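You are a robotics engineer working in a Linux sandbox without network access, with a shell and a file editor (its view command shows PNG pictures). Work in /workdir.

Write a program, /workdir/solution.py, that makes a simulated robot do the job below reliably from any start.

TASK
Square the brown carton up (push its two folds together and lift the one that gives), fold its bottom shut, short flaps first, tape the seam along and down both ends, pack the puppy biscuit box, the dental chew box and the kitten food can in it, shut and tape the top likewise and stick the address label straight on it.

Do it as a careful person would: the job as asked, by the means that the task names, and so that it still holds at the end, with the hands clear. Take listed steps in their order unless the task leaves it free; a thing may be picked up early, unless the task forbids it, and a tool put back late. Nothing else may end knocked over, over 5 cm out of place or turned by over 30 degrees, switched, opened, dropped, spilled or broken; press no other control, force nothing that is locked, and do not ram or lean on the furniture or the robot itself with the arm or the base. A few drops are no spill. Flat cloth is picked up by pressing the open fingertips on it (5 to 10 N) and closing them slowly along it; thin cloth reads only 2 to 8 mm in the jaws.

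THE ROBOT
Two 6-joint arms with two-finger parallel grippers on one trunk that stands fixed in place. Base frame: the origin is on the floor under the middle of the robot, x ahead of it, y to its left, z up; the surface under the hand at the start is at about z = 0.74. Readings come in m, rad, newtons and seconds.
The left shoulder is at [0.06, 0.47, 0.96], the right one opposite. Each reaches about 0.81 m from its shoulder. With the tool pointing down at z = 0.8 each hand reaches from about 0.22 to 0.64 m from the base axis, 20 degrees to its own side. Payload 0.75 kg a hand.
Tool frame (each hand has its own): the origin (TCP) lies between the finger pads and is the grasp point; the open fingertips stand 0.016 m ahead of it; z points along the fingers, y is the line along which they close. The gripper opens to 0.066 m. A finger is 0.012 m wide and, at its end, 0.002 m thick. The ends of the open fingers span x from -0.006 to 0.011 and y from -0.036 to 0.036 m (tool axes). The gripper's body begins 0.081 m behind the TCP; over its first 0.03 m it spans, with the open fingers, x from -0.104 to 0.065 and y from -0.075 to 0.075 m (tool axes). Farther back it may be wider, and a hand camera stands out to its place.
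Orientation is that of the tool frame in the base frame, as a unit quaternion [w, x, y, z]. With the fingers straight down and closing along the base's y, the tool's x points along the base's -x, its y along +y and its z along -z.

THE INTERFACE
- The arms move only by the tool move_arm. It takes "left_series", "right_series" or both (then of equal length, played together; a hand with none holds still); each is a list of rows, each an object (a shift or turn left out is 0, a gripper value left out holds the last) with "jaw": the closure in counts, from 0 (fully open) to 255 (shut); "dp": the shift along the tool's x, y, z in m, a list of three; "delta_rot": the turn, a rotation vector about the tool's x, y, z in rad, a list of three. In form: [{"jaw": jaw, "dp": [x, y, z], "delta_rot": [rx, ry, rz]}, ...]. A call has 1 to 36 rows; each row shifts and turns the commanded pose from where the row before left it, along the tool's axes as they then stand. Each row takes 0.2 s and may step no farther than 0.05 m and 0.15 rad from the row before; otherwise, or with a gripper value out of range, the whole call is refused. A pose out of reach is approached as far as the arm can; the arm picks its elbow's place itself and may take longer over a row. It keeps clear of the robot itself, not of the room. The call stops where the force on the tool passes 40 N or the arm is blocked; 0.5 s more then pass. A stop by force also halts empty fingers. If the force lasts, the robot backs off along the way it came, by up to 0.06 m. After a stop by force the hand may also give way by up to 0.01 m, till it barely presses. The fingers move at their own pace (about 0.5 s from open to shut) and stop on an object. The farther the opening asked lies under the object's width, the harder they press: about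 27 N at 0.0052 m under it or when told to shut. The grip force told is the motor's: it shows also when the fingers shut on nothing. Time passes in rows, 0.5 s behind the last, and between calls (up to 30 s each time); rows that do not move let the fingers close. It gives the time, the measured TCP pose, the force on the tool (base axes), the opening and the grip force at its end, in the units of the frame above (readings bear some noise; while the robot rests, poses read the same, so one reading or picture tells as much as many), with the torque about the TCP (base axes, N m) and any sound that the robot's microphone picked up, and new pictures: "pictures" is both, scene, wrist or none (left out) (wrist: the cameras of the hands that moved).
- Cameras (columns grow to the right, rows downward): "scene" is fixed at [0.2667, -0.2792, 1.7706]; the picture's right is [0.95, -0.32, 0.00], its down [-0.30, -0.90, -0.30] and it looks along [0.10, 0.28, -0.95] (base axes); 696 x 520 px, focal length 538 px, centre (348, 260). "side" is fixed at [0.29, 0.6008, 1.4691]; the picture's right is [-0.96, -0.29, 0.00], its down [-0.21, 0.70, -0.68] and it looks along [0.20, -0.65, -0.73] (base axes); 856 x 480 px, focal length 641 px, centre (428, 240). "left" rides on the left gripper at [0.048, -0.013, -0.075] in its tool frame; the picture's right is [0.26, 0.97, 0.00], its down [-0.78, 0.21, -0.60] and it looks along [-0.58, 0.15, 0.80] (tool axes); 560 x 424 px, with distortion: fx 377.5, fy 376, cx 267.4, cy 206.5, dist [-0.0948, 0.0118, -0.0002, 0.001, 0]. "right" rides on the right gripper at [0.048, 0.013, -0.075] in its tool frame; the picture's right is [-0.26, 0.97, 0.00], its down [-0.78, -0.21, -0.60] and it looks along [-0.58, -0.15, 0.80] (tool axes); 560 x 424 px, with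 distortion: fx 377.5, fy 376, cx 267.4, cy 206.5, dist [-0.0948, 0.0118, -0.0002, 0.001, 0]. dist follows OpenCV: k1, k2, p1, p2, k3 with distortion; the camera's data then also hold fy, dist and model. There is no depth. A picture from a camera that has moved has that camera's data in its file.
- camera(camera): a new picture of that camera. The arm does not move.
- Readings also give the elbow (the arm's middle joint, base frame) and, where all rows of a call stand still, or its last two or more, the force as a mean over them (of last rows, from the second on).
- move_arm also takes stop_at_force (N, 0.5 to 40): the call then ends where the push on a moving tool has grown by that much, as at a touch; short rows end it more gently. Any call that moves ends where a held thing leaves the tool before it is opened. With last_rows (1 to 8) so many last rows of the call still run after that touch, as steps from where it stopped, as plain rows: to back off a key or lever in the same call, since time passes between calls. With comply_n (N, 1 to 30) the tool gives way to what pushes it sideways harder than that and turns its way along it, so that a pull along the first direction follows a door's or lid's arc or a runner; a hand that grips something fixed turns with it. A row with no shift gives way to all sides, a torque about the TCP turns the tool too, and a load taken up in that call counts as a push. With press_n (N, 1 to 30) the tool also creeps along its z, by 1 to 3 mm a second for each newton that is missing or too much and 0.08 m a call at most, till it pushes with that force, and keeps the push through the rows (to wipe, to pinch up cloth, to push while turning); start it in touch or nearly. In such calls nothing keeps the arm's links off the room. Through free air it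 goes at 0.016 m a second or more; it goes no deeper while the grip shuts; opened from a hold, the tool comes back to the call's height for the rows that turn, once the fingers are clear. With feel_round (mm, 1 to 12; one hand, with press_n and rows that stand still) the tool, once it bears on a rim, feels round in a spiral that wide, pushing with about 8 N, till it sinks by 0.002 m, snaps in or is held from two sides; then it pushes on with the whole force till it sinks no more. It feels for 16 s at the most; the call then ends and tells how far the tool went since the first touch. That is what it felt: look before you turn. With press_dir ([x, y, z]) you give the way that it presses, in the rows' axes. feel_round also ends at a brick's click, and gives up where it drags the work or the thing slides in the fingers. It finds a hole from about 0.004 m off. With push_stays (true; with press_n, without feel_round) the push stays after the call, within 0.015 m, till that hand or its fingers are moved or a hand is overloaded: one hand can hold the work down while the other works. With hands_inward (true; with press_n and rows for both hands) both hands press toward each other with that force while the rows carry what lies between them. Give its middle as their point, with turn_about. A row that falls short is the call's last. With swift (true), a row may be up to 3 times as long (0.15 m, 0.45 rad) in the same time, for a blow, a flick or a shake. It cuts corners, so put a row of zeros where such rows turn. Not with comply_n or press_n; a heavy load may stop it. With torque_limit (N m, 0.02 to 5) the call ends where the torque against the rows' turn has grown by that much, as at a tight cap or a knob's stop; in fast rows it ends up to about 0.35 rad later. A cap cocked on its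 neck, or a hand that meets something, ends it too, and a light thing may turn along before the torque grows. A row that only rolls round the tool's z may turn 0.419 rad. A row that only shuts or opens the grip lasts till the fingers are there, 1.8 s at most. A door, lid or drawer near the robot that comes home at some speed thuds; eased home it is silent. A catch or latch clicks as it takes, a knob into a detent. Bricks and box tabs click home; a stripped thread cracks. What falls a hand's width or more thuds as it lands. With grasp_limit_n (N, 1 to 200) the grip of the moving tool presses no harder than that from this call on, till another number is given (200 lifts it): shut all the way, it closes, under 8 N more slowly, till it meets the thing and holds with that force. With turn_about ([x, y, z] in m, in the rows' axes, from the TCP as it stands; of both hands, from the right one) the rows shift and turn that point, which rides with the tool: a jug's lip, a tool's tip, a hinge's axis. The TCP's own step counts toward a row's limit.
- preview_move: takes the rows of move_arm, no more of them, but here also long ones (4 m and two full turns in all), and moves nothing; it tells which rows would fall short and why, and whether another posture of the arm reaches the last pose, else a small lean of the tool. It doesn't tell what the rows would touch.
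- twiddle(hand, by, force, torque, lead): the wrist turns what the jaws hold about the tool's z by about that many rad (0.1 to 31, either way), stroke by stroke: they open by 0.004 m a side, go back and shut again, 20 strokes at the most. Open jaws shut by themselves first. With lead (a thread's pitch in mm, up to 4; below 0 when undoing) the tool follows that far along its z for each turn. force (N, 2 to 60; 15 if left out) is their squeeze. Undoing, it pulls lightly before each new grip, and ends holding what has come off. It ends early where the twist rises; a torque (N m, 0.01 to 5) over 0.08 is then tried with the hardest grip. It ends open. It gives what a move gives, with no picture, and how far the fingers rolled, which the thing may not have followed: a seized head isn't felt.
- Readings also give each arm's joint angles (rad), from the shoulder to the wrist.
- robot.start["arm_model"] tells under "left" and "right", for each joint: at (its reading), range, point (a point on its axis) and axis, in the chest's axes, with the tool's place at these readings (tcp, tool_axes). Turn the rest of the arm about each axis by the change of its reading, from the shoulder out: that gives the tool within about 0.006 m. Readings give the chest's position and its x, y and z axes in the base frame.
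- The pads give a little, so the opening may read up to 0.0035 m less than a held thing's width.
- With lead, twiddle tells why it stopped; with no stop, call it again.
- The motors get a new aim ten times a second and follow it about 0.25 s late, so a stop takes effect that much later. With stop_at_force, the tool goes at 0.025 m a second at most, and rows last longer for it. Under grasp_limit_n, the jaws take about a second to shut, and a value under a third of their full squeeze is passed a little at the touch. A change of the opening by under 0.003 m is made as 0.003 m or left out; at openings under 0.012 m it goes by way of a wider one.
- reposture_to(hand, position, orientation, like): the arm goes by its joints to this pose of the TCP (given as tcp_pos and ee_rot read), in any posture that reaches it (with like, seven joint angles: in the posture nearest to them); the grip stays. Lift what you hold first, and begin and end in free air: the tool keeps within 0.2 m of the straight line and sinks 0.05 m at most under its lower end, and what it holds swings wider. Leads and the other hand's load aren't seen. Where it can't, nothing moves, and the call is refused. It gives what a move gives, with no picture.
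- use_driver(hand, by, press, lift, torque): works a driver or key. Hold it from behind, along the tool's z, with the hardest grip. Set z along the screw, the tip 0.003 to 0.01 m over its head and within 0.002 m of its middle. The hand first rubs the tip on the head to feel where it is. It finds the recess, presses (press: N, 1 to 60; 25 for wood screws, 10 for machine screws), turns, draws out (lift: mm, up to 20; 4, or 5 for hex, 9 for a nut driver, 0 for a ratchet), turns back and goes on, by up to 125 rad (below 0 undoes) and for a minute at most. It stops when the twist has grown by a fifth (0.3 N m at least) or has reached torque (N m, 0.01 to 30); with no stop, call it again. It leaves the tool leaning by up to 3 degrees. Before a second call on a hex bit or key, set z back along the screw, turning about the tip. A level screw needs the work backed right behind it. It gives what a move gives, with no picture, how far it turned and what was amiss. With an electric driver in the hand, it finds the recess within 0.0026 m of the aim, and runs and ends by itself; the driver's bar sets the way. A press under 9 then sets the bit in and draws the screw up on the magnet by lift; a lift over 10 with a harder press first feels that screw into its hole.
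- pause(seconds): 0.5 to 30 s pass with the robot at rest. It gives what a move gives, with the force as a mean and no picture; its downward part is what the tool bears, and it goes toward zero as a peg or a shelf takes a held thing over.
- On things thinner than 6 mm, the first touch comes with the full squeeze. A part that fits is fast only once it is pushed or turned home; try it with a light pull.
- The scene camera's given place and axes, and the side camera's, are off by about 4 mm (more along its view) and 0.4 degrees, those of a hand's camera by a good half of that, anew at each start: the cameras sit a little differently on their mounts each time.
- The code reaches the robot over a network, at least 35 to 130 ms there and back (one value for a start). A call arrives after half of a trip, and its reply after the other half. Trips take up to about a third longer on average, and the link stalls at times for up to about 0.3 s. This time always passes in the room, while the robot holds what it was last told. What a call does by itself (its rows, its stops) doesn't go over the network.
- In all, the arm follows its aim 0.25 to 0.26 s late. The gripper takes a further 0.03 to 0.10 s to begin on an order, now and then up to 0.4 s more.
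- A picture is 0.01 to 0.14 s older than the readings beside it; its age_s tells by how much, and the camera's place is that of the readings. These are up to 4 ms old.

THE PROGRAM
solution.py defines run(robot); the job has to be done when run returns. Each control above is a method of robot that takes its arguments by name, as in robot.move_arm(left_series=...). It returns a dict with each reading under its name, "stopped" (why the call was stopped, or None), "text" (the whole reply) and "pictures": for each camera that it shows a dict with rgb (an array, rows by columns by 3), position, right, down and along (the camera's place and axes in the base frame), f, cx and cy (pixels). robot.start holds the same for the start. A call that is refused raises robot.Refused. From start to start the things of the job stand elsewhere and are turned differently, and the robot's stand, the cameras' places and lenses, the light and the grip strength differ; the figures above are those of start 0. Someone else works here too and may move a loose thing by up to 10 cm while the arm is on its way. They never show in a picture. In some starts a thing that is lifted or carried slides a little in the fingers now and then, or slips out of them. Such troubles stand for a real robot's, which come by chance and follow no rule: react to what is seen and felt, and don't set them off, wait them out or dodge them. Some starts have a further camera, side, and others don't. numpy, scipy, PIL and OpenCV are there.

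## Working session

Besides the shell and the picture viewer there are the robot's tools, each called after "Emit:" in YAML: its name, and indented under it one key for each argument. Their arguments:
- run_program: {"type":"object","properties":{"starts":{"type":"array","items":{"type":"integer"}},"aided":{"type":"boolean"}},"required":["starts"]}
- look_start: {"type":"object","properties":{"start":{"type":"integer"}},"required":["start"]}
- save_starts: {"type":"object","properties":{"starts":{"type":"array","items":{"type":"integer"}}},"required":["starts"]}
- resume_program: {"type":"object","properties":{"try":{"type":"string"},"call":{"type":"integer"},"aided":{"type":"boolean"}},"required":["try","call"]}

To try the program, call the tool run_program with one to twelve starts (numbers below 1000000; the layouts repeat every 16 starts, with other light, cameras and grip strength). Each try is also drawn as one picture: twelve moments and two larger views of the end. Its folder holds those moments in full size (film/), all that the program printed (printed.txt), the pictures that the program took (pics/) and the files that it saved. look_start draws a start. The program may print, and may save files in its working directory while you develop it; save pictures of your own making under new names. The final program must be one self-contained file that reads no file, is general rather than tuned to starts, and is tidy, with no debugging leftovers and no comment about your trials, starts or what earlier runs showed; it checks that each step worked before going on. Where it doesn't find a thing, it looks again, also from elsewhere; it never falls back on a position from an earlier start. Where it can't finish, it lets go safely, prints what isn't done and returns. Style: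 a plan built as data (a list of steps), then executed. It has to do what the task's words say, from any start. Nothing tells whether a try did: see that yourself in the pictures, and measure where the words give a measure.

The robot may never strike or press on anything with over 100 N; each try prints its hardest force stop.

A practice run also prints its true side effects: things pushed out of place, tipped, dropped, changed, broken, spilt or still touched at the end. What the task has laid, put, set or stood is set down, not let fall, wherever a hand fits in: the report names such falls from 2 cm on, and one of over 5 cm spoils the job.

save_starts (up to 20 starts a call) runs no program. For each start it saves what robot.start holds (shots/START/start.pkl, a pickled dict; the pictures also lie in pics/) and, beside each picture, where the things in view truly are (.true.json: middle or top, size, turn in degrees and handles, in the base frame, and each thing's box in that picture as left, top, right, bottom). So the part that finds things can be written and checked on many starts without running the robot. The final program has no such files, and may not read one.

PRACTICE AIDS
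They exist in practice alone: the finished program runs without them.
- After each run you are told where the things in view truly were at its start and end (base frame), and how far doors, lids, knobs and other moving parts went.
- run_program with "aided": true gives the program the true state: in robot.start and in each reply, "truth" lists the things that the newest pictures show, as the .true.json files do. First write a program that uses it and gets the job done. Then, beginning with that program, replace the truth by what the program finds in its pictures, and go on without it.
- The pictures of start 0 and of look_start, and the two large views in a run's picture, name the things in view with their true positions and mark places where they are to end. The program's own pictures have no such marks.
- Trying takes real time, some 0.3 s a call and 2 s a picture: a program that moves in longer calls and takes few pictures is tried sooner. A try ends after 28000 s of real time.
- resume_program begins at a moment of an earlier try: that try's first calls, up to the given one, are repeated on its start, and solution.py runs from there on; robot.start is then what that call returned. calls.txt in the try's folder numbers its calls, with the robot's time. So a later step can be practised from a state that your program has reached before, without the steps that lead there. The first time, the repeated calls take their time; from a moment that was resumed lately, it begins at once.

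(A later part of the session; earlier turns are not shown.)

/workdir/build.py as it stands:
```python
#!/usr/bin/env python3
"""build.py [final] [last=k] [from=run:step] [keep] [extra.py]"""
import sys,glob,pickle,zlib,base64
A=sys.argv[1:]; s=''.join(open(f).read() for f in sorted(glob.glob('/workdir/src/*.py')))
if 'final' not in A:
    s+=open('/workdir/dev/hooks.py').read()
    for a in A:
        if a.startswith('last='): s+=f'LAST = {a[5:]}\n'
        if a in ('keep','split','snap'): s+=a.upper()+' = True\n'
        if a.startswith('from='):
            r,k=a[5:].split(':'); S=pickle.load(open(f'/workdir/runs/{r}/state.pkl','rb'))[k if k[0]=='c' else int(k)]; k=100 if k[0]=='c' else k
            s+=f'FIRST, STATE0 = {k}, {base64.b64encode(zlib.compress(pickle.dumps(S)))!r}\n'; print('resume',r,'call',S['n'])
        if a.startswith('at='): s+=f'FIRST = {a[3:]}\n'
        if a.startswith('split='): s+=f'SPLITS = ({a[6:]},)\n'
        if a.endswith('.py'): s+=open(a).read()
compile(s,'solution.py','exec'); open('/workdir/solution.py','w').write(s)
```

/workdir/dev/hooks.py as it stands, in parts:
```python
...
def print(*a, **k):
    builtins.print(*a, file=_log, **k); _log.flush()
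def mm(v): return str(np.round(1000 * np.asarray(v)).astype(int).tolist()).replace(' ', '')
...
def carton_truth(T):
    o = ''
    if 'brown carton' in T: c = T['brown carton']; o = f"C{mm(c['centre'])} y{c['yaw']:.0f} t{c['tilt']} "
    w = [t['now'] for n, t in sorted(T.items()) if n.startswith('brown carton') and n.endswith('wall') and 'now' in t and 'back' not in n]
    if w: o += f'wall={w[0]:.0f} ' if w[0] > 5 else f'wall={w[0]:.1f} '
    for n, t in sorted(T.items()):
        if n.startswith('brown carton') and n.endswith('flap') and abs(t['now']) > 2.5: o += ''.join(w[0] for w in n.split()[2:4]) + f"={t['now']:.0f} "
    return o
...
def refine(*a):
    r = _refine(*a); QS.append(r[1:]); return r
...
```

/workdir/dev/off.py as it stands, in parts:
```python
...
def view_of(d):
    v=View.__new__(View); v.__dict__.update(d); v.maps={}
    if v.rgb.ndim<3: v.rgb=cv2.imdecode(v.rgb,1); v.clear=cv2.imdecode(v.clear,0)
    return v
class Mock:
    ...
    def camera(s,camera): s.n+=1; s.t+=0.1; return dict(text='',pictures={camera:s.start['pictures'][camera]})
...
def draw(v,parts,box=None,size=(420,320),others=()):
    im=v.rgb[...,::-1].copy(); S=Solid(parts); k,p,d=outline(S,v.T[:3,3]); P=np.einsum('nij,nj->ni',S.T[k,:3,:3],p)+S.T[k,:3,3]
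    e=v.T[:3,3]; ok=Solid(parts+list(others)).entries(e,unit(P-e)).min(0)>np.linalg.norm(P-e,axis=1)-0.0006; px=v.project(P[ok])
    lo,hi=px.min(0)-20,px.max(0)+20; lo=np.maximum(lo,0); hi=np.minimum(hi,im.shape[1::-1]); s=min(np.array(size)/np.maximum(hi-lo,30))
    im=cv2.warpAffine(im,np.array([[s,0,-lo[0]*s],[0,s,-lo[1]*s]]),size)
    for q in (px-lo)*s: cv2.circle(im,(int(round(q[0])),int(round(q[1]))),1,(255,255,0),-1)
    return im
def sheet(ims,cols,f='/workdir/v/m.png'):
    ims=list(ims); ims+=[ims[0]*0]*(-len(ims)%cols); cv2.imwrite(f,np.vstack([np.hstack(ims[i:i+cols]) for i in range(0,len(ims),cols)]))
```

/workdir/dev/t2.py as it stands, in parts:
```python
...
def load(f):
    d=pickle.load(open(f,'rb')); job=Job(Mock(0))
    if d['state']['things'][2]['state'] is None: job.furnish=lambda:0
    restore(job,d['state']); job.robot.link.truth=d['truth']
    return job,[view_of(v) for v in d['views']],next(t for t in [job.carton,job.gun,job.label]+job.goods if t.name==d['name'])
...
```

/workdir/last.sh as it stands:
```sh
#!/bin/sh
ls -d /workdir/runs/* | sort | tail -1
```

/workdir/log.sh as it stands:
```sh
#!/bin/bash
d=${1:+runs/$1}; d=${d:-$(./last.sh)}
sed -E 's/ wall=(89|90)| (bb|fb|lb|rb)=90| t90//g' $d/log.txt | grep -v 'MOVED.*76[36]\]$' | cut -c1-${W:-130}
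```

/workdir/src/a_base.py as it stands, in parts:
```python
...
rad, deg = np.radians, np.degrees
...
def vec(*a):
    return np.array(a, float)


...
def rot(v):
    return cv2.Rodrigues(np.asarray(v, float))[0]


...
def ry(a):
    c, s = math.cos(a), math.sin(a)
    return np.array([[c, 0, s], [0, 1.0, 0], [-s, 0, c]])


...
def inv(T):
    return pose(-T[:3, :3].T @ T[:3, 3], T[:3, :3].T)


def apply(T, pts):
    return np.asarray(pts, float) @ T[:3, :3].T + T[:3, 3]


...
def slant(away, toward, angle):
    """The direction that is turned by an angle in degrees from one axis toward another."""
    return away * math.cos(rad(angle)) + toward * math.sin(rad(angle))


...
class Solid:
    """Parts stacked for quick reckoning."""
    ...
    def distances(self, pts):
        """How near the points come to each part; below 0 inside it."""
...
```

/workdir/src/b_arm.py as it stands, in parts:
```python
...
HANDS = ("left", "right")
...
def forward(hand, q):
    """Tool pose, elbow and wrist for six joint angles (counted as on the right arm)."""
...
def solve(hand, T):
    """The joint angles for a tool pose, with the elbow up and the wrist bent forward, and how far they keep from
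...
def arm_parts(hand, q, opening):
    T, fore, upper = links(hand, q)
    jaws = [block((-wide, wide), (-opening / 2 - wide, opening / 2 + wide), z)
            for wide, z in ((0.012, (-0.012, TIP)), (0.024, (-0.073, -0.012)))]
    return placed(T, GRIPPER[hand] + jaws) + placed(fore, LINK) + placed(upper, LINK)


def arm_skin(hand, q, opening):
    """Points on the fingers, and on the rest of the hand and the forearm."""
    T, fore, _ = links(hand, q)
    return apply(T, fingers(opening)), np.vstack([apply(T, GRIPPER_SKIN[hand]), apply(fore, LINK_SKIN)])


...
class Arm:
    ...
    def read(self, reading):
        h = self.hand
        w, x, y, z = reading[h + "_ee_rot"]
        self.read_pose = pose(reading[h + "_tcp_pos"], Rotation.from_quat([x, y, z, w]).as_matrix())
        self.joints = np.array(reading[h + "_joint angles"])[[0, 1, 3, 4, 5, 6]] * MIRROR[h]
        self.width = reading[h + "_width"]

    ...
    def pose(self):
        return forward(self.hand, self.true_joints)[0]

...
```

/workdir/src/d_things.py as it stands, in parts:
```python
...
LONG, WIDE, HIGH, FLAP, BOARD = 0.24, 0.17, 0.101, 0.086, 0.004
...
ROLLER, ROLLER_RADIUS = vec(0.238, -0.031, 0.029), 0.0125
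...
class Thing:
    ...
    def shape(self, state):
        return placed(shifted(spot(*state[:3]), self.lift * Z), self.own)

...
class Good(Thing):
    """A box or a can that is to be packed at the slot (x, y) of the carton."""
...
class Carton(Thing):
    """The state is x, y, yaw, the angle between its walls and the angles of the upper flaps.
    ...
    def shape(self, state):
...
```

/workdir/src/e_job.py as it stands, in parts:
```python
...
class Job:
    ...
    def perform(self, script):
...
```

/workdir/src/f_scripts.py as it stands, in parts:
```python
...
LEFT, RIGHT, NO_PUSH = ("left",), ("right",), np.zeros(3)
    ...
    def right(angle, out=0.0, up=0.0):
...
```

```bash
cd /workdir; sed -E 's/ off\[[^]]*\]//; s/ lm\[[^]]*\]//; s/^ +//; s/goal//' runs/125_start8/log.txt | cut -c1-130
```

```text
WALL 0 2.5
g[166] [152,-5,-50] m[2,0,0] true[154,-7,-53] p0 F[-5,-4,-6] w22 
g[167] [140,-5,-50] m[0,0,4] true[143,-6,-50] p2 F[7,4,-4] w22 
g[168] [140,-5,-25] m[0,1,8] true[142,-5,-20] p2 F[0,-2,-7] w22 
g[169] [200,-5,-25] m[1,1,-1] true[205,-4,-30] p0 F[-7,-4,-7] w22 
WALL 0 4
g[170] [152,-5,-50] m[0,1,4] true[156,-5,-50] p0 F[6,4,-2] w22 
g[171] [140,-5,-50] m[-2,0,2] true[141,-4,-52] p4 F[9,4,-3] w22 rip
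g[172] [140,-5,-26] m[-3,2,1] true[141,-2,-29] p4 F[3,-1,-7] w22 rip
g[173] [200,-5,-25] m[0,0,-3] true[203,-2,-32] p0 F[-5,-3,-6] w22 
WALL 0 6
g[174] [152,-5,-50] m[-1,-1,2] true[155,-5,-52] p0 F[6,5,-3] w22 
g[175] [140,-5,-50] m[-4,0,1] true[142,-1,-54] p6 F[9,3,-4] w22 rip
g[176] [140,-5,-26] m[-6,3,1] true[142,1,-32] p6 F[4,0,-8] w22 rip
g[177] [200,-5,-25] m[1,-2,-4] true[204,2,-34] p0 F[-7,-5,-6] w22 
WALL 4 6
g[178] [152,-5,-50] m[0,0,1] true[156,3,-54] p0 F[6,5,-2] w22 snap
g[179] [140,-5,-50] m[-6,-1,0] true[142,4,-58] p6 F[6,1,-5] w22 rip
g[180] [140,-5,-26] m[-7,4,4] true[142,9,-29] p6 F[-1,-4,-6] w23 rip
g[181] [200,-5,-25] m[0,1,-3] true[202,11,-34] p0 F[-2,-2,-5] w22 
WALL -4 6
g[182] [152,-5,-50] m[0,0,1] true[158,9,-56] p0 F[5,5,-4] w22 snap
g[183] [140,-5,-50] m[-6,1,1] true[142,9,-57] p6 F[10,3,-5] w22 rip
g[184] [140,-5,-25] m[-8,4,3] true[142,14,-30] p6 F[4,0,-7] w22 
g[185] [200,-5,-25] m[-1,1,-7] true[204,11,-38] p0 F[-6,-4,-6] w22 
WALL 8 6
g[186] [152,-5,-50] m[0,0,-1] true[152,10,-58] p0 F[6,4,-2] w22 
g[187] [140,-5,-50] m[-2,0,1] true[143,14,-57] p6 F[11,4,-3] w22 
g[188] [140,-5,-26] m[-5,2,-4] true[145,15,-40] p6 F[-1,-4,-7] w23 
g[188] [140,-5,-26] m[-5,2,-4] true[145,15,-40] p6 F[-1,-4,-7] w23 
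Traceback (most recent call last):
File "solution.py", line 2143, in run
if 'experiment' in globals(): experiment(job)
~~~~~~~~~~^^^^^
File "solution.py", line 2171, in experiment
job.perform([roller(end, -0.025, -10, 0, out=0.06, tilt=tilt, speed=0.01)])
~~~~~~~~~~~^^^^^^^^^^^^^^^^^^^^^^^^^^^^^^^^^^^^^^^^^^^^^^^^^^^^^^^^^^^^^^^^
File "solution.py", line 1301, in perform
flush()
~~~~~^^
File "solution.py", line 1273, in flush
robot.move(*pending)
~~~~~~~~~~^^^^^^^^^^
File "solution.py", line 2100, in move
try: return _move(s, *legs, **k)
~~~~~^^^^^^^^^^^^^^^
File "solution.py", line 460, in move
commands, ends = zip(*(self.arm[hand].follow(stations[hand][1:]) for hand in HANDS))
~~~^^^^^^^^^^^^^^^^^^^^^^^^^^^^^^^^^^^^^^^^^^^^^^^^^^^^^^^^^^^^^^^^
File "solution.py", line 460, in <genexpr>
commands, ends = zip(*(self.arm[hand].follow(stations[hand][1:]) for hand in HANDS))
~~~~~~~~~~~~~~~~~~~~~^^^^^^^^^^^^^^^^^^^^
File "solution.py", line 349, in follow
q = posture(self.hand, wanted)
File "solution.py", line 232, in posture
raise Failure(f"the {hand} arm cannot reach {T[:3, 3].round(3)}")
<run_path>.Failure: the right arm cannot reach [ 0.626 -0.229  1.074]

END [188] t=450.1
```

```bash
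cd /workdir; cat > dev/x8.py <<'E'
def experiment(job):
    R_, L = job.robot, job.robot.link
    carton, grip = job.carton, R_.right.load.grip
    end, top = LONG / 2 + BOARD, carton.top - 0.001
    def roller(x, z, lead, normal=90, force=0.0, out=0.0, tilt=0, y=0.0, **more):
        K = carton.frame
        face, R = slant(X, Z, normal), ry(-rad(lead)) @ np.column_stack([-Z, X, -Y])
        R = rot(rad(tilt) * slant(X, Z, normal + 90)) @ R
        centre = vec(x, y, top + z) + (ROLLER_RADIUS + out) * face
        return dict(dict(right=K @ pose(centre - R @ ROLLER, R) @ grip, push=dict(right=-force * K[:3, :3] @ face), speed=0.005, turn=0.05), **more)
    def truth():
        L.camera(camera='scene'); T = L.truth; a, b = T['brown carton']['centre'], T['brown carton left top flap']['centre'] if 'brown carton left top flap' in T else None
        print('   carton', carton_truth(T), {n[13:]: (mm(t['centre']), t.get('now')) for n, t in T.items() if n.endswith('wall')})
    for tilt, force, z, lead in ((0, 4, -55, -6), (0, 6, -55, -6), (0, 6, -45, -6), (0, 6, -55, -16), (-4, 5, -45, -6), (4, 5, -45, -6), (-8, 5, -45, -6), (8, 5, -45, -6)):
        print('WALL', tilt, force, z, lead); z /= 1000
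        job.perform([roller(end, z, lead, 0, out=0.012, tilt=tilt, speed=0.01, feel=RIGHT)])
        job.perform([roller(end, z, lead, 0, force, tilt=tilt, dwell=3)])
        job.perform([roller(end, z + 0.02, 10, 0, out=0.055, speed=0.01, dwell=8)])
    truth()
    job.perform([roller(end, 0.0, 14, 45, out=0.04)])
    for tilt, force in ((0, 4), (4, 7), (-4, 7), (8, 7), (-8, 7), (12, 7), (-12, 7)):
        print('TOP', tilt, force)
        job.perform([roller(0.07, 0, 20, out=0.015, tilt=tilt, speed=0.01, feel=RIGHT)])
        job.perform([roller(0.07, 0, 20, 90, force, tilt=tilt, dwell=3)])
        job.perform([roller(0.07, 0, 20, out=0.07, speed=0.01, dwell=8)])
    truth()
E
./build.py from=124_start0:c196 dev/x8.py
```

```text
resume 124_start0 call 196
```

Emit:
resume_program:
  try: "124_start0"
  call: 196
  aided: true

```text
start 0: the program ran to its end; ended at 573 s after 48 calls; force stops 0; side effects: wj carton back bottom is still touched; wj carton front bottom is still touched; wj gun is still touched; picture: runs/126_start0/film.png
truly, at the start (base frame, m): brown carton middle [0.46, -0.113, 0.742], turned -90.0 degrees; puppy biscuit box middle [0.445, 0.137, 0.759], turned -86.0 degrees; brown carton inside top [0.415, -0.113, 0.828], turned -90.0 degrees; dental chew box middle [0.316, 0.192, 0.756], turned 68.0 degrees; kitten food can middle [0.369, 0.095, 0.759], turned -88.0 degrees; address label middle [0.575, 0.147, 0.815], turned -90.0 degrees; brown carton left bottom flap middle [0.37, -0.077, 0.749], turned to 0.0 degrees (shut 90.0, open 0.0); brown carton front bottom flap middle [0.366, -0.113, 0.742], turned to 0.0 degrees (shut 90.0, open 0.0); brown carton left wall middle [0.46, -0.077, 0.749], turned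 to 2.0 degrees (shut 90.0, open 0.0); orange ball middle [0.327, 0.301, 0.762], turned -90.0 degrees; brown carton back bottom flap middle [0.366, -0.282, 0.752], turned to 0.0 degrees (shut 90.0, open 0.0); blue ball middle [0.389, 0.301, 0.762], turned -90.0 degrees; brown carton back wall middle [0.46, -0.282, 0.752], turned to 178.0 degrees (shut 90.0, open 0.0); brown carton left top flap middle [0.55, -0.077, 0.749], turned to 0.0 degrees (shut 90.0, open 0.0); brown carton front top flap middle [0.554, -0.113, 0.742], turned to 0.0 degrees (shut 90.0, open 0.0); thumb nut middle [0.47, 0.27, 0.747], turned -90.0 degrees
truly, at the end (base frame, m): brown carton middle [0.358, -0.227, 0.876], turned -26.0 degrees; puppy biscuit box middle [0.445, 0.137, 0.759], turned -86.0 degrees; brown carton inside top [0.396, -0.149, 0.921], turned -26.0 degrees; dental chew box middle [0.316, 0.192, 0.756], turned 68.0 degrees; kitten food can middle [0.369, 0.095, 0.759], turned -88.0 degrees; address label middle [0.575, 0.147, 0.815], turned -90.0 degrees; brown carton left bottom flap middle [0.326, -0.116, 0.923], turned to 90.2 degrees (shut 90.0, open 0.0); brown carton left wall middle [0.288, -0.097, 0.876], turned to 88.7 degrees (shut 90.0, open 0.0); red tape gun middle [0.459, -0.178, 1.157], turned -58.0 degrees; brown carton front bottom flap middle [0.377, -0.188, 0.927], turned to 90.3 degrees (shut 90.0, open 0.0); brown carton back bottom flap middle [0.418, -0.111, 0.927], turned to 90.3 degrees (shut 90.0, open 0.0); brown carton back wall middle [0.437, -0.073, 0.876], turned to 91.3 degrees (shut 90.0, open 0.0); brown carton left top flap middle [0.287, -0.097, 0.786], turned to -0.5 degrees (shut 90.0, open 0.0); brown carton right bottom flap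 middle [0.469, -0.183, 0.923], turned to 90.2 degrees (shut 90.0, open 0.0); brown carton back top flap middle [0.437, -0.072, 0.783], turned to -0.2 degrees (shut 90.0, open 0.0); brown carton front top flap middle [0.359, -0.226, 0.783], turned to 2.3 degrees (shut 90.0, open 0.0)
truly, parts that move: brown carton left bottom flap turns from 90 (shut) to 0 (open) degrees: 0 at the start, -0.5 to 137.4 on the way, 90.2 at the end; brown carton front bottom flap turns from 90 (shut) to 0 (open) degrees: 0 at the start, -1.8 to 90.3 on the way, 90.3 at the end; brown carton left wall turns from 90 (shut) to 0 (open) degrees: 2 at the start, 2 to 131.9 on the way, 88.7 at the end; brown carton back bottom flap turns from 90 (shut) to 0 (open) degrees: 0 at the start, 0 to 90.3 on the way, 90.3 at the end; brown carton back wall turns from 90 (shut) to 0 (open) degrees: 178 at the start, 48.1 to 178 on the way, 91.3 at the end; brown carton left top flap turns from 90 (shut) to 0 (open) degrees: 0 at the start, -0.6 to 0 on the way, -0.5 at the end; brown carton front top flap turns from 90 (shut) to 0 (open) degrees: 0 at the start, 0 to 4.1 on the way, 2.3 at the end; brown carton back top flap turns from 90 (shut) to 0 (open) degrees: 0 at the start, -0.8 to 1.4 on the way, -0.2 at the end
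```

```bash
cd /workdir; sed -E 's/ off\[[^]]*\]//; s/ lm\[[^]]*\]//; s/^ +//; s/goal//' runs/126_start0/log.txt | awk '/^(WALL|TOP)/{printf "\n%s: ", $0; n=0; next} /^g/{n++; if(n==2) printf "%s", $0; else if (/rip|snap/) printf " <%d %s %s>", n, $(NF-1), $NF; next} {print}' | cut -c1-230
```

```text
WALL 0 4 -55 -6: g[198] [139,1,-55] m[-1,0,1] true[140,-1,-59] p4 F[6,2,-3] w22 
WALL 0 6 -55 -6: g[201] [139,1,-55] m[-7,-1,3] true[140,-1,-59] p6 F[7,2,-4] w22 
WALL 0 6 -45 -6: g[204] [139,1,-45] m[-9,2,4] true[141,2,-51] p6 F[9,5,-2] w22 rip
WALL 0 6 -55 -16: g[207] [139,1,-55] m[-7,0,3] true[140,-2,-61] p6 F[12,5,-3] w22 
WALL -4 5 -45 -6: g[210] [139,1,-45] m[-5,-1,4] true[141,-4,-52] p5 F[10,4,-2] w22 
WALL 4 5 -45 -6: g[213] [139,1,-45] m[-5,1,5] true[141,2,-51] p5 F[10,5,-2] w22 
WALL -8 5 -45 -6: g[216] [139,1,-45] m[-4,-1,2] true[142,-4,-54] p5 F[9,4,-4] w22 
WALL 8 5 -45 -6: g[219] [139,1,-45] m[-3,-2,2] true[143,-3,-53] p5 F[10,5,-2] w22 carton C[358,-227,876] y-26 t90 wall=89 bb=90 fb=90 lb=90 rb=90  {'left wall': ('[288,-97,876]', 88.7), 'back wall': ('[437,-73,876]', 91.3)}

TOP 0 4: g[224] [73,1,12] m[2,4,8] true[77,2,10] p4 F[0,2,9] w22 snap, rip
TOP 4 7: g[227] [73,1,12] m[1,2,9] true[77,-3,11] p7 F[3,3,8] w22 
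TOP -4 7: g[230] [73,1,12] m[1,5,8] true[74,-5,10] p7 F[0,2,11] w22 
TOP 8 7: g[233] [73,1,12] m[0,0,7] true[74,-12,12] p7 F[1,4,6] w22 
TOP -8 7: g[236] [73,1,12] m[1,8,8] true[73,-13,10] p7 F[0,2,13] w22 
TOP 12 7: g[239] [73,1,12] m[-2,-2,3] true[72,-22,13] p7 F[2,4,5] w22 
TOP -12 7: g[242] [73,1,12] m[0,8,8] true[74,-23,11] p7 F[-1,3,15] w22 carton C[358,-227,876] y-26 t90 wall=89 bb=90 fb=90 lb=90 rb=90  {'left wall': ('[288,-97,876]', 88.7), 'back wall': ('[437,-73,876]', 91.3)}
ALL DONE
END [244] t=573.2
```

```bash
cd /workdir; for s in 0 2 3 4 6 8 11; do awk -v s=$s '/grip\[/{printf "\nS%s:", s; d=0} /^   g\[/{ split($2,a,/[\[,\]]/); if (a[2]<-85 && a[2]>-170) { t=$4; sub(/true/,"",t); m=$3; split(m,b,/[\[,\]]/); snd=""; if(/rip/) snd="R"; if(/snap/) snd=snd "S"; if (t!=last || snd!="") printf " %s/%s%s%s", a[4], t, $6, snd; last=t} } /CHECK FAILED/{if(g) printf " FAIL"} /grip\[/{g=1} /STEP/{g=0}' runs/124_start$s/log.txt; done | sed -E 's/\[(-?[0-9]+),-?[0-9]+,(-?[0-9]+)\]/(\1,\2)/g' | cut -c1-330
```

```text
S0: 12/(-78,12)p7R -7/(-144,-2)p0R -7/(-141,0)p0 -8/(-130,-2)p6R -8/(-130,-1)p6 -23/(-130,-19)p6R -23/(-130,-21)p6 -38/(-130,-35)p6 -38/(-130,-37)p8 -38/(-130,-44)p9R
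S0: 12/(-91,11)p7R -7/(-153,-1)p0R -7/(-150,0)p0 -8/(-128,8)p7 -8/(-129,6)p9 -8/(-128,6)p10 -8/(-127,9)p11 -23/(-128,8)p11 -23/(-127,8)p11 -38/(-128,7)p11 FAIL
S0: 12/(-86,11)p7R -7/(-151,-4)p0R -7/(-149,0)p0 -8/(-128,8)p6 -8/(-127,8)p8 -8/(-128,6)p9 -8/(-128,7)p10 -8/(-103,13)p11 -23/(-99,13)p11 -38/(-90,14)p11R FAIL
S2: FAIL
S2: 12/(-86,11)p7R -7/(-154,-10)p0R -7/(-151,-4)p0 -8/(-131,-5)p6R -23/(-130,-20)p6R -23/(-130,-23)p6 -38/(-130,-36)p6 -38/(-129,-38)p8R
S2: FAIL
S2: 12/(-86,11)p7R -7/(-156,-12)p0R -7/(-151,-7)p0 -8/(-132,-5)p6R -23/(-133,-21)p6R -23/(-132,-21)p6 -38/(-132,-35)p6 -38/(-132,-36)p8 -38/(-133,-38)p9R
S3: 12/(-64,12)p7 -7/(-152,-17)p0R -7/(-151,-13)p0 -8/(-130,-14)p6R -23/(-131,-30)p6R -23/(-130,-29)p6 -38/(-129,-44)p6 -38/(-130,-47)p8R FAIL
S3: 12/(-86,10)p7R -7/(-161,-9)p0R -7/(-160,-9)p0 -8/(-130,-7)p6 -8/(-131,-8)p8 -8/(-131,-8)p9R -23/(-131,-22)p9 -23/(-130,-24)p10R -23/(-130,-24)p10 -38/(-130,-38)p10 -38/(-131,-41)p11R FAIL
S4: 12/(-87,11)p7R -7/(-153,-9)p0R -7/(-149,-6)p0 -8/(-130,-4)p6R -23/(-130,-22)p6R -23/(-130,-23)p6 -38/(-131,-37)p6 -38/(-130,-38)p8R
S6: FAIL
S6: 12/(-86,12)p7R -7/(-151,-19)p0 -7/(-147,-12)p0 -8/(-131,-13)p6 -8/(-131,-14)p8 -8/(-132,-18)p9 -8/(-132,-22)p10 -8/(-135,-27)p11 -8/(-132,-25)p11 -23/(-135,-42)p11 -23/(-134,-43)p11S -38/(-134,-55)p11 FAIL
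S8: 12/(-82,11)p7R -7/(-144,-8)p0R -7/(-141,-3)p0 -8/(-129,-3)p7R -8/(-130,-4)p7 -23/(-129,-19)p7R -23/(-129,-20)p7 -38/(-128,-33)p7 -38/(-128,-34)p8 -38/(-129,-38)p9 -38/(-129,-40)p10R
S8: 12/(-91,10)p7R -7/(-151,-3)p0R -7/(-149,-5)p0 -8/(-134,0)p6R -8/(-133,1)p6 -23/(-134,-17)p6 -23/(-134,-21)p9R -23/(-134,-20)p9 -38/(-134,-38)p9 -38/(-134,-39)p10R
S11: 12/(-81,11)p7R -7/(-145,-15)p0R -7/(-143,-4)p0 -8/(-131,-8)p6R -8/(-131,-8)p6 -23/(-131,-26)p6R -23/(-130,-24)p6 -38/(-131,-40)p6R
```

```bash
cd /workdir; W=150 ./log.sh 124_start2 | sed -n '418,427p;487,507p'; echo; W=170 ./log.sh 124_start4 | sed -n '152,169p'; echo;  W=170 ./log.sh 124_start11 | sed -n '179,227p' | grep -vE "^   \.\[(26|27[0-9])" | head -50
```

```text
   g[575] goal[-26,-6,12] m[0,-2,0] true[-19,-7,10] off[-4,2,1] p7 F[2,2,3] w22 lm[-1,2,-4] rip, rip
   TXT 576 left hand out of reach, approached as far as the arm can: row 6 (row 6: the arm would meet the other arm; short by 0.013 m and 0.017 rad)
   g[576] goal[-26,-7,12] m[0,5,-1] true[-18,-5,10] off[-4,4,0] p7 F[0,-3,6] w22 lm[0,0,0] 
Trouble, trying to tape the top: a move was stopped (out of reach).
   g[577] goal[-26,-2,12] m[-3,1,0] true[-21,-5,11] off[0,0,0] p0 F[1,3,-3] w22 lm[0,-1,7] 
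   g[578] goal[-26,-2,62] m[-5,6,4] true[-24,1,64] off[0,0,0] p0 F[0,0,-5] w22 lm[0,-3,28] 
  plan laying_the_gun_down 0.0 
   .[582] r[565,-583,795] m[-1,1,-2] F[1,1,-2] w22 C[358,-223,792] y161 bt=90 ft=90 lt=90 rt=90  snap
   .[583] r[387,-566,760] m[0,-3,1] F[-1,1,-2] w22 C[358,-223,792] y161 bt=90 ft=90 lt=90 rt=90  
   .[584] r[387,-566,748] m[-2,-1,-2] F[-3,1,2] w22 C[358,-223,792] y161 bt=90 ft=90 lt=90 rt=90  
   .[668] l[386,58,955] m[4,0,2] F[2,-4,-1] w0 C[358,-222,792] y163 bt=90 ft=90 lt=90 rt=90  
   .[670] l[352,-89,936] m[-1,-2,0] F[0,-1,2] w0 C[358,-222,792] y163 bt=90 ft=90 lt=90 rt=90  
   .[671] l[346,-87,860] m[2,2,-1] F[-1,2,2] w0 C[358,-222,792] y163 bt=90 ft=90 lt=90 rt=90  
  plan smoothing 0.0 
   .[673] r[432,-115,866] m[-2,1,0] F[0,1,0] w30 C[358,-222,792] y163 bt=90 ft=90 lt=90 rt=90  
   .[674] r[432,-115,847] m[-3,-2,-4] F[-2,-1,18] w29 C[358,-222,792] y163 bt=90 ft=90 lt=90 rt=90  
   .[675] l[346,-87,860] m[1,1,-2] F[1,0,1] w8 C[359,-222,793] y163 bt=90 ft=90 lt=90 rt=90  
   .[676] l[312,-77,870] m[3,0,3] F[1,-5,-2] w8 C[359,-222,793] y163 bt=90 ft=90 lt=90 rt=90  
   .[677] l[274,-64,930] m[0,0,3] F[1,-4,-1] w8 C[359,-222,793] y163 bt=90 ft=90 lt=90 rt=90  
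   .[679] l[389,-101,866] m[-3,1,-9] F[-2,5,0] w8 C[359,-222,793] y163 bt=90 ft=90 lt=90 rt=90  
   TXT 680 left hand out of reach, approached as far as the arm can: row 1 (row 1: the arm would meet the other arm; short by 0.005 m and 0.0 rad)
   .[680] l[390,-101,858] m[0,0,0] F[-3,7,0] w18 C[359,-222,793] y163 bt=90 ft=90 lt=90 rt=90  
Trouble, trying to stick the address label on: a move was stopped (out of reach).
   .[681]  C[361,-221,793] y163 bt=90 ft=90 lt=90 rt=90  
   .[682] l[390,-101,908] m[4,-3,17] F[0,1,-1] w52 r[431,-115,893] m[3,-1,-9] F[0,2,-2] w30 C[361,-221,792] y163 bt=90 ft=90 lt=90 rt=90  
  see[690] brown carton q0.65/1 [380,-140] [-16,90,90,90,90,90] err[-5,-3,1] 0.6 | C[361,-221,792] y163 bt=90 ft=90 lt=90 rt=90 
ALL DONE
END [690] t=1491.2

   .[221] l[410,-118,878] m[3,2,1] F[-1,8,1] w0 r[451,-293,882] m[-2,1,-1] F[0,-8,0] w60 C[447,-276,798] y-167 t80 wall=88 ft=9  
   .[222] l[408,-127,855] m[1,1,7] F[-5,13,3] w0 r[461,-298,859] m[-2,5,1] F[-1,-8,2] w60 C[439,-297,792] y-164 wall=88 bt=9 ft=11  
   .[223] l[406,-136,827] m[1,1,4] F[-5,14,3] w0 r[470,-304,831] m[0,-2,-1] F[0,-11,1] w60 C[448,-307,792] y-160 wall=88  
   .[224] l[406,-136,803] m[0,1,0] F[-7,16,3] w0 r[470,-304,807] m[0,-1,1] F[-1,-12,6] w59 C[448,-306,793] y-160 wall=88  
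   .[225] l[399,-117,803] m[-1,-1,4] F[3,-4,-3] w0 r[477,-322,807] m[-1,5,2] F[-3,2,5] w60 C[450,-304,792] y-159 wall=88  
   .[226] l[392,-99,903] m[-1,0,4] F[1,-4,-3] w0 r[484,-341,907] m[0,2,1] F[-1,0,-2] w60 C[450,-304,792] y-159 wall=88  
  see[231] brown carton q0.81/4 [418,-225] [21,90,1,2,-1,2] err[2,-1,1] 0.4 | C[450,-304,792] y-159 wall=88 
STEP 7 pack the puppy biscuit box [231] t=549.3
  see[235] puppy biscui q0.62/1 [471,215] -90 err[4,0] -0.5 z0.759 t0
  plan passing_over 0.6 away:(-0.025, 0)
  see[237] puppy biscui q0.83/1 [471,214] -90 err[4,-1] -0.5 z0.759 t0
   TXT 238 stopped in row 4 (left hand): the force on the tool passed its limit at 45 N (the readings are from after the stop); the commanded pose is now the mea
   .[238] l[470,215,815] m[0,0,0] F[-3,1,5] w65 C[450,-304,792] y-159 wall=88  
Trouble, trying to pack the puppy biscuit box: a move was stopped (stopped in row 4 (left hand): the force on the tool passed its limit at 45 N (the readings are from aft
   .[239]  C[450,-304,792] y-159 wall=88  
   .[240] l[470,215,865] m[4,-2,11] F[1,0,-2] w66 r[310,-309,1060] m[-1,2,6] F[0,0,-2] w66 C[450,-304,792] y-159 wall=88  
  see[247] brown carton q0.81/1 [418,-225] [21,90,1,2,-1,2] err[2,-1,1] 0.4 | C[450,-304,792] y-159 wall=88 
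  CHECK FAILED

   .[249] l[397,-120,903] m[-2,-3,2] F[2,-3,-2] w0 r[442,-377,907] m[-2,2,-1] F[-1,0,-2] w60 C[408,-338,792] y-170  
  see[254] brown carton q0.77/4 [400,-251] [11,90,3,2,1,2] err[9,2,1] 1.0 | C[408,-338,792] y-170 
STEP 7 pack the puppy biscuit box [254] t=575.3
  see[258] puppy biscui q0.65/1 [492,107] -74 err[6,2] 0.5 z0.759 t0
  plan passing_over 0.2 yaw:30
  see[260] puppy biscui q0.80/1 [494,107] -74 err[8,2] 0.2 z0.759 t0
   MOVED [261] puppy biscuit box [486,105,759]->[514,177,759]
Trouble, trying to pack the puppy biscuit box: something is in the way of the puppy biscuit box.
  see[269] brown carton q0.77/1 [400,-251] [11,90,3,2,1,1] err[9,2,1] 0.9 | C[408,-338,792] y-170 
  CHECK FAILED
  see[273] puppy biscui q0.56/2 [523,178] -70 err[8,3] -1.1 z0.759 t0
  plan passing_over 0.1 pitch:15 away:(-0.025, 0) x:0.36
  see[275] puppy biscui q0.79/1 [522,178] -68 err[7,3] 0.7 z0.759 t0
   .[281] l[364,-40,756] m[-1,-1,1] F[1,-1,0] w50 C[408,-338,792] y-170  
   .[282] l[364,-40,756] m[0,0,-1] F[0,-1,1] w64 C[408,-338,792] y-170  
   .[283] l[364,-40,826] m[1,-2,3] F[0,-1,-2] w64 C[408,-338,792] y-170  
  plan packing 0.0 
  see[286] puppy biscui q0.79/1 [359,-35] -1 err[5,5] -0.6 z0.759 t0
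   .[287] r[359,-35,790] m[1,-1,-3] F[1,-1,1] w66 C[408,-338,792] y-170  
   .[288] r[359,-35,755] m[0,0,-1] F[0,0,1] w66 C[408,-338,792] y-170  
   .[289] r[359,-35,755] m[-1,-2,-4] F[1,-1,2] w51 C[408,-338,792] y-170  
   .[290] r[359,-35,820] m[-1,1,3] F[0,0,-3] w51 C[408,-338,792] y-170  
   .[292] r[405,-280,935] m[0,0,-1] F[1,1,1] w51 C[408,-338,792] y-170  
   .[293] r[409,-298,915] m[-1,-1,-2] F[3,3,-2] w51 C[408,-338,792] y-170  
   .[294] r[409,-298,865] m[-1,1,-3] F[0,0,1] w51 C[408,-338,792] y-170  
   .[295] r[406,-284,845] m[0,-3,-3] F[-2,-3,-1] w51 C[408,-338,792] y-170  
   .[296] r[406,-284,805] m[0,-1,-2] F[1,0,0] w51 C[408,-338,792] y-170  
   .[297] r[407,-290,775] m[0,-1,-3] F[0,0,1] w51 C[408,-338,792] y-170  
   .[298] r[407,-290,775] m[2,-1,-4] F[1,1,1] w64 C[408,-338,792] y-170  
   .[299] r[407,-290,1000] m[-1,-2,-1] F[-1,0,-1] w64 C[408,-338,792] y-170  
  see[303] puppy biscui q0.58/5 [548,-498] -59 err[145,-200] 19.9 z0.766 t0
  see[308] brown carton q0.76/1 [399,-252] [10,90,3,2,1,1] err[8,1,1] 0.4 | C[408,-338,792] y-170 
  CHECK FAILED
  see[312] puppy biscui q0.61/1 [555,-492] -52 err[152,-194] 26.6 z0.766 t0
  plan packing 3515.0 end:180 pitch:-20 along:0.015 away:(0.025, 0)
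Trouble, trying to pack the puppy biscuit box: the arms have no room for packing.
   .[313]  C[408,-338,792] y-170  
   .[314] l[403,-188,1055] m[-1,1,6] F[0,-1,-2] w64 r[268,-336,1060] m[-1,-1,-2] F[-2,-1,-3] w64 C[408,-338,792] y-170  
  see[319] brown carton q0.74/1 [401,-251] [11,90,4,2,-1,3] err[10,2,1] 0.7 | C[408,-338,792] y-170 
  CHECK FAILED
NOT DONE pack the puppy biscuit box
```

```bash
cd /workdir; cat > dev/v2.py <<'E'
exec(open('/workdir/dev/off.py').read())
ims=[]
for f in sys.argv[1:]:
    f,_,ks=f.partition('@'); d=pickle.load(open('/workdir/runs/'+f+'.pkl','rb')); V=[view_of(v) for v in d['views']]
    ims+=[cv2.resize(V[int(k)].rgb[...,::-1],(520,390)) for k in ks or '0']
sheet(ims,3)
E
python3 dev/v2.py 124_start4/look235@0 124_start4/look237 124_start11/look303@0
```

```text
(no output)
```

View /workdir/v/m.png

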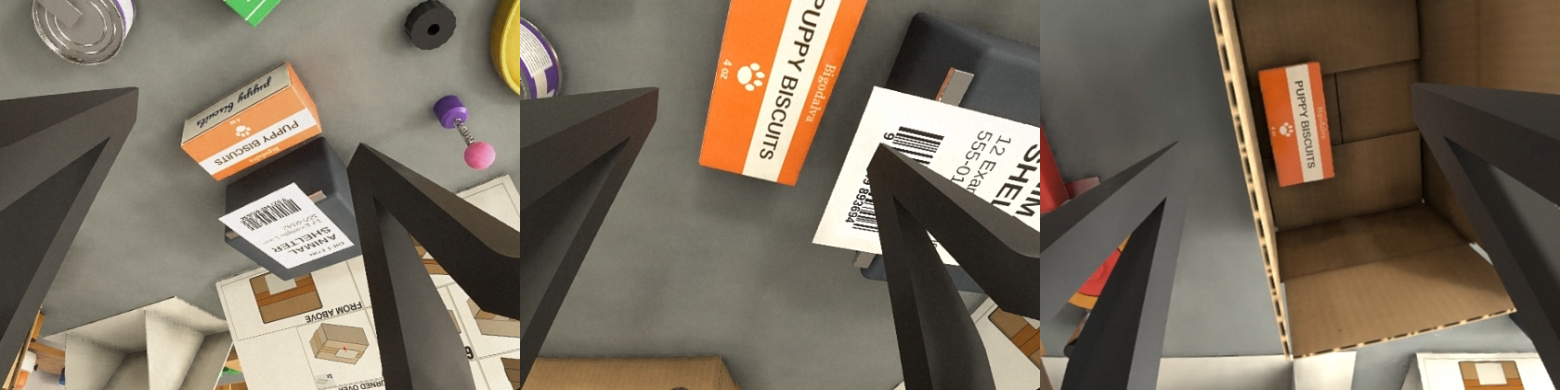

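```bash
cd /workdir; cat > dev/a1.py <<'E'
exec(open('/workdir/dev/off.py').read())
S=pickle.load(open('/workdir/runs/124_start2/state.pkl','rb'))
for c in ('c575','c576','c674','c679','c680'):
    A=S[c]['arms']; o=[]
    for key in ('sent','goal'):
        q={h:solve(h,A[h][key])[0] for h in HANDS}
        P=arm_parts('right',q['right'],A['right']['opening']); tips,body=arm_skin('left',q['left'],A['left']['opening']); Ls=np.vstack([tips,body])
        D=np.array([Solid([p]).distances(Ls) for p in P]); i,j=np.unravel_index(D.argmin(),D.shape)
        o.append(f"{key} {D.min():.3f} rightpart{i} leftpt{apply(inv(forward('left',q['left'])[0]),Ls[j]).round(3)} inright{apply(inv(forward('right',q['right'])[0]),Ls[j]).round(3)}")
    print(c,*o,sep=' | ')
d=pickle.load(open('/workdir/runs/124_start11/look303.pkl','rb')); V=[view_of(v) for v in d['views']]
c=Carton(); vars(c).update(d['before']['things'][0]); g=Good("puppy biscuit box", (0.105, 0.052, 0.038), "orange+white", (0.0, -0.05)); vars(g).update(d['before']['things'][3])
print(g.state,d['truth']['puppy biscuit box'],[v.camera for v in V])
r=refine(g,g.state,V,[Solid(c.parts)]); print(r)
for dy in (0.01,0.02,-0.01): print(refine(g,g.state+vec(0,dy,0),V,[Solid(c.parts)]))
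sheet([draw(v,g.shape(r[0]),others=c.parts) for v in V[:2]]+[draw(V[0],g.parts,others=c.parts)],3)
E
python3 dev/a1.py
```

```text
c575 | sent 0.041 rightpart0 leftpt[-0.003  0.033  0.016] inright[0.182 0.12  0.129] | goal 0.019 rightpart0 leftpt[-0.003  0.033  0.016] inright[0.145 0.104 0.096]
c576 | sent 0.015 rightpart0 leftpt[-0.003  0.033  0.016] inright[0.142 0.101 0.071] | goal 0.020 rightpart0 leftpt[-0.003  0.033  0.016] inright[0.129 0.112 0.083]
c674 | sent 0.068 rightpart1 leftpt[-0.003  0.     0.016] inright[ 0.098 -0.016 -0.008] | goal 0.076 rightpart5 leftpt[-0.003  0.     0.016] inright[ 0.091 -0.003  0.027]
c679 | sent 0.009 rightpart6 leftpt[-0.003  0.004  0.016] inright[ 0.049 -0.004 -0.026] | goal 0.024 rightpart6 leftpt[-0.003  0.004  0.016] inright[0.046 0.004 0.007]
c680 | sent 0.015 rightpart6 leftpt[-0.003  0.026  0.016] inright[0.041 0.018 0.   ] | goal 0.025 rightpart6 leftpt[-0.003  0.026  0.016] inright[0.044 0.026 0.014]
[ 0.409 -0.3    0.189] {'name': 'puppy biscuit box', 'centre': [0.403, -0.298, 0.766], 'size': [0.105, 0.052, 0.038], 'yaw': 11.0, 'tilt': 0, 'foot_top_z': [0.747, 0.785]} ['right', 'scene', 'side']
(array([ 0.41 , -0.295,  0.191]), np.float64(20.921211822330953), np.float64(0.4937149242808421))
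(array([ 0.41 , -0.295,  0.184]), np.float64(22.098998326063157), np.float64(0.5027431039088363))
(array([ 0.409, -0.295,  0.183]), np.float64(21.020399633049966), np.float64(0.49284770305550424))
(array([ 0.41 , -0.294,  0.188]), np.float64(23.19187254756689), np.float64(0.5127694729134578))Traceback (most recent call last):
  File "/workdir/dev/a1.py", line 16, in <module>
    sheet([draw(v,g.shape(r[0]),others=c.parts) for v in V[:2]]+[draw(V[0],g.parts,others=c.parts)],3)
           ~~~~^^^^^^^^^^^^^^^^^^^^^^^^^^^^^^^^
  File "<string>", line 43, in draw
    return umr_minimum(a, axis, None, out, keepdims, initial, where)
ValueError: zero-size array to reduction operation minimum which has no identity
```

View /workdir/v/m.png

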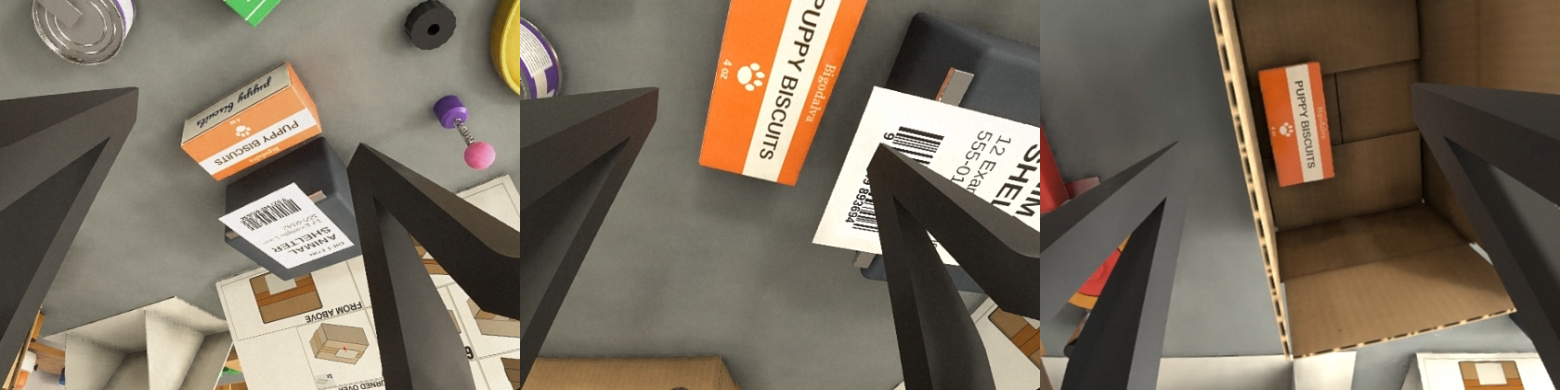

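```bash
cd /workdir; sed -n '/^class Part/,$p;/^Part = /,$p' src/a_base.py | awk '!s[NR]++' | uniq | head -90; cat /tmp/d.sh; cat dev/ed.py
```

```text
Part = namedtuple("Part", "T half colour round")

def block(x, y, z, colour="any"):
    """A block between the given bounds."""
    low, high = np.array([x, y, z], float).T
    return Part(pose((low + high) / 2), np.abs(high - low) / 2, colour, False)

def drum(x, y, radius, z, colour="any"):
    """An upright cylinder."""
    return Part(pose([x, y, (z[0] + z[1]) / 2]), vec(radius, radius, (z[1] - z[0]) / 2), colour, True)

def placed(T, parts):
    return [part._replace(T=T @ part.T) for part in parts]

def skin(parts, step):
    """Points all over the parts' faces."""
    points = []
    for part in parts:
        grid = np.stack(np.meshgrid(*[np.linspace(-1, 1, math.ceil(2 * h / step) + 1) for h in part.half]), -1)
        grid = grid[np.abs(grid).max(-1) == 1]
        if part.round:
            grid[:, :2] /= np.maximum(np.linalg.norm(grid[:, :2], axis=1, keepdims=True), 1)
        points.append(apply(part.T, grid * part.half))
    return np.vstack(points)

class Solid:
    """Parts stacked for quick reckoning."""

    def __init__(self, parts):
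        self.T, self.half, self.colour, self.round = (np.array(column) for column in zip(*parts))

    def distances(self, pts):
        """How near the points come to each part; below 0 inside it."""
        local = np.abs((pts - self.T[:, None, :3, 3]) @ self.T[:, :3, :3])
        local[self.round, :, 0] = np.hypot(local[self.round, :, 0], local[self.round, :, 1])
        local[self.round, :, 1] = 0
        out = local - self.half[:, None]
        deepest = np.maximum(np.maximum(out[..., 0], out[..., 1]), out[..., 2]).min(1)
        np.maximum(out, 0, out=out)
        return np.sqrt(np.einsum("pnk,pnk->pn", out, out).min(1)) + np.minimum(deepest, 0)

    def entries(self, eye, rays):
        """How far each unit ray runs before it enters each part."""
        start = (eye - self.T[:, None, :3, 3]) @ self.T[:, :3, :3]
        way = rays @ self.T[:, :3, :3] + 1e-12
        half = np.maximum(self.half[:, None] - 0.0002, 0.0001)
        first, second = (-half - start) / way, (half - start) / way
        near, far = np.minimum(first, second).max(-1), np.maximum(first, second).min(-1)
        for k in np.flatnonzero(self.round):
            a, b = (way[k, :, :2] ** 2).sum(-1), way[k, :, :2] @ start[k, 0, :2]
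            root = np.sqrt(np.maximum(b * b - a * (start[k, 0, :2] @ start[k, 0, :2] - half[k, 0, 0] ** 2), 0))
            near[k], far[k] = np.maximum(near[k], (-b - root) / a), np.minimum(far[k], (root - b) / a)
        return np.where((near < far) & (far > 0), near, np.inf)
#!/bin/bash
# d.sh "layouts a" "layouts b" [-v]
cd /workdir; (python3 dev/dry.py $1 $3 > /tmp/a.txt 2>&1 &  python3 dev/dry.py $2 $3 > /tmp/b.txt 2>&1; wait); cat /tmp/a.txt /tmp/b.txt | grep -v '^ *$' | sed -E 's/scripts=[0-9]\.[0-9](\([0-9]+s\))?\[[^]]*\]//g; s/the carton up +t=[0-9]+//' | cut -c1-${W:-250}
def sub(f, a, b, n=1):
    f='/workdir/'+f; s=open(f).read(); assert s.count(a)>=1, (f,a); open(f,'w').write(s.replace(a,b) if n==0 else s.replace(a,b,n))
def span(f, a, b, new):
    f='/workdir/'+f; s=open(f).read(); i=s.index(a); j=s.index(b,i) if b else len(s); open(f,'w').write(s[:i]+new+s[j:])
A,B,C,D,E,F,G=['src/'+n+'.py' for n in 'a_base b_arm c_eyes d_things e_job f_scripts g_steps'.split()]; H='dev/hooks.py'
```

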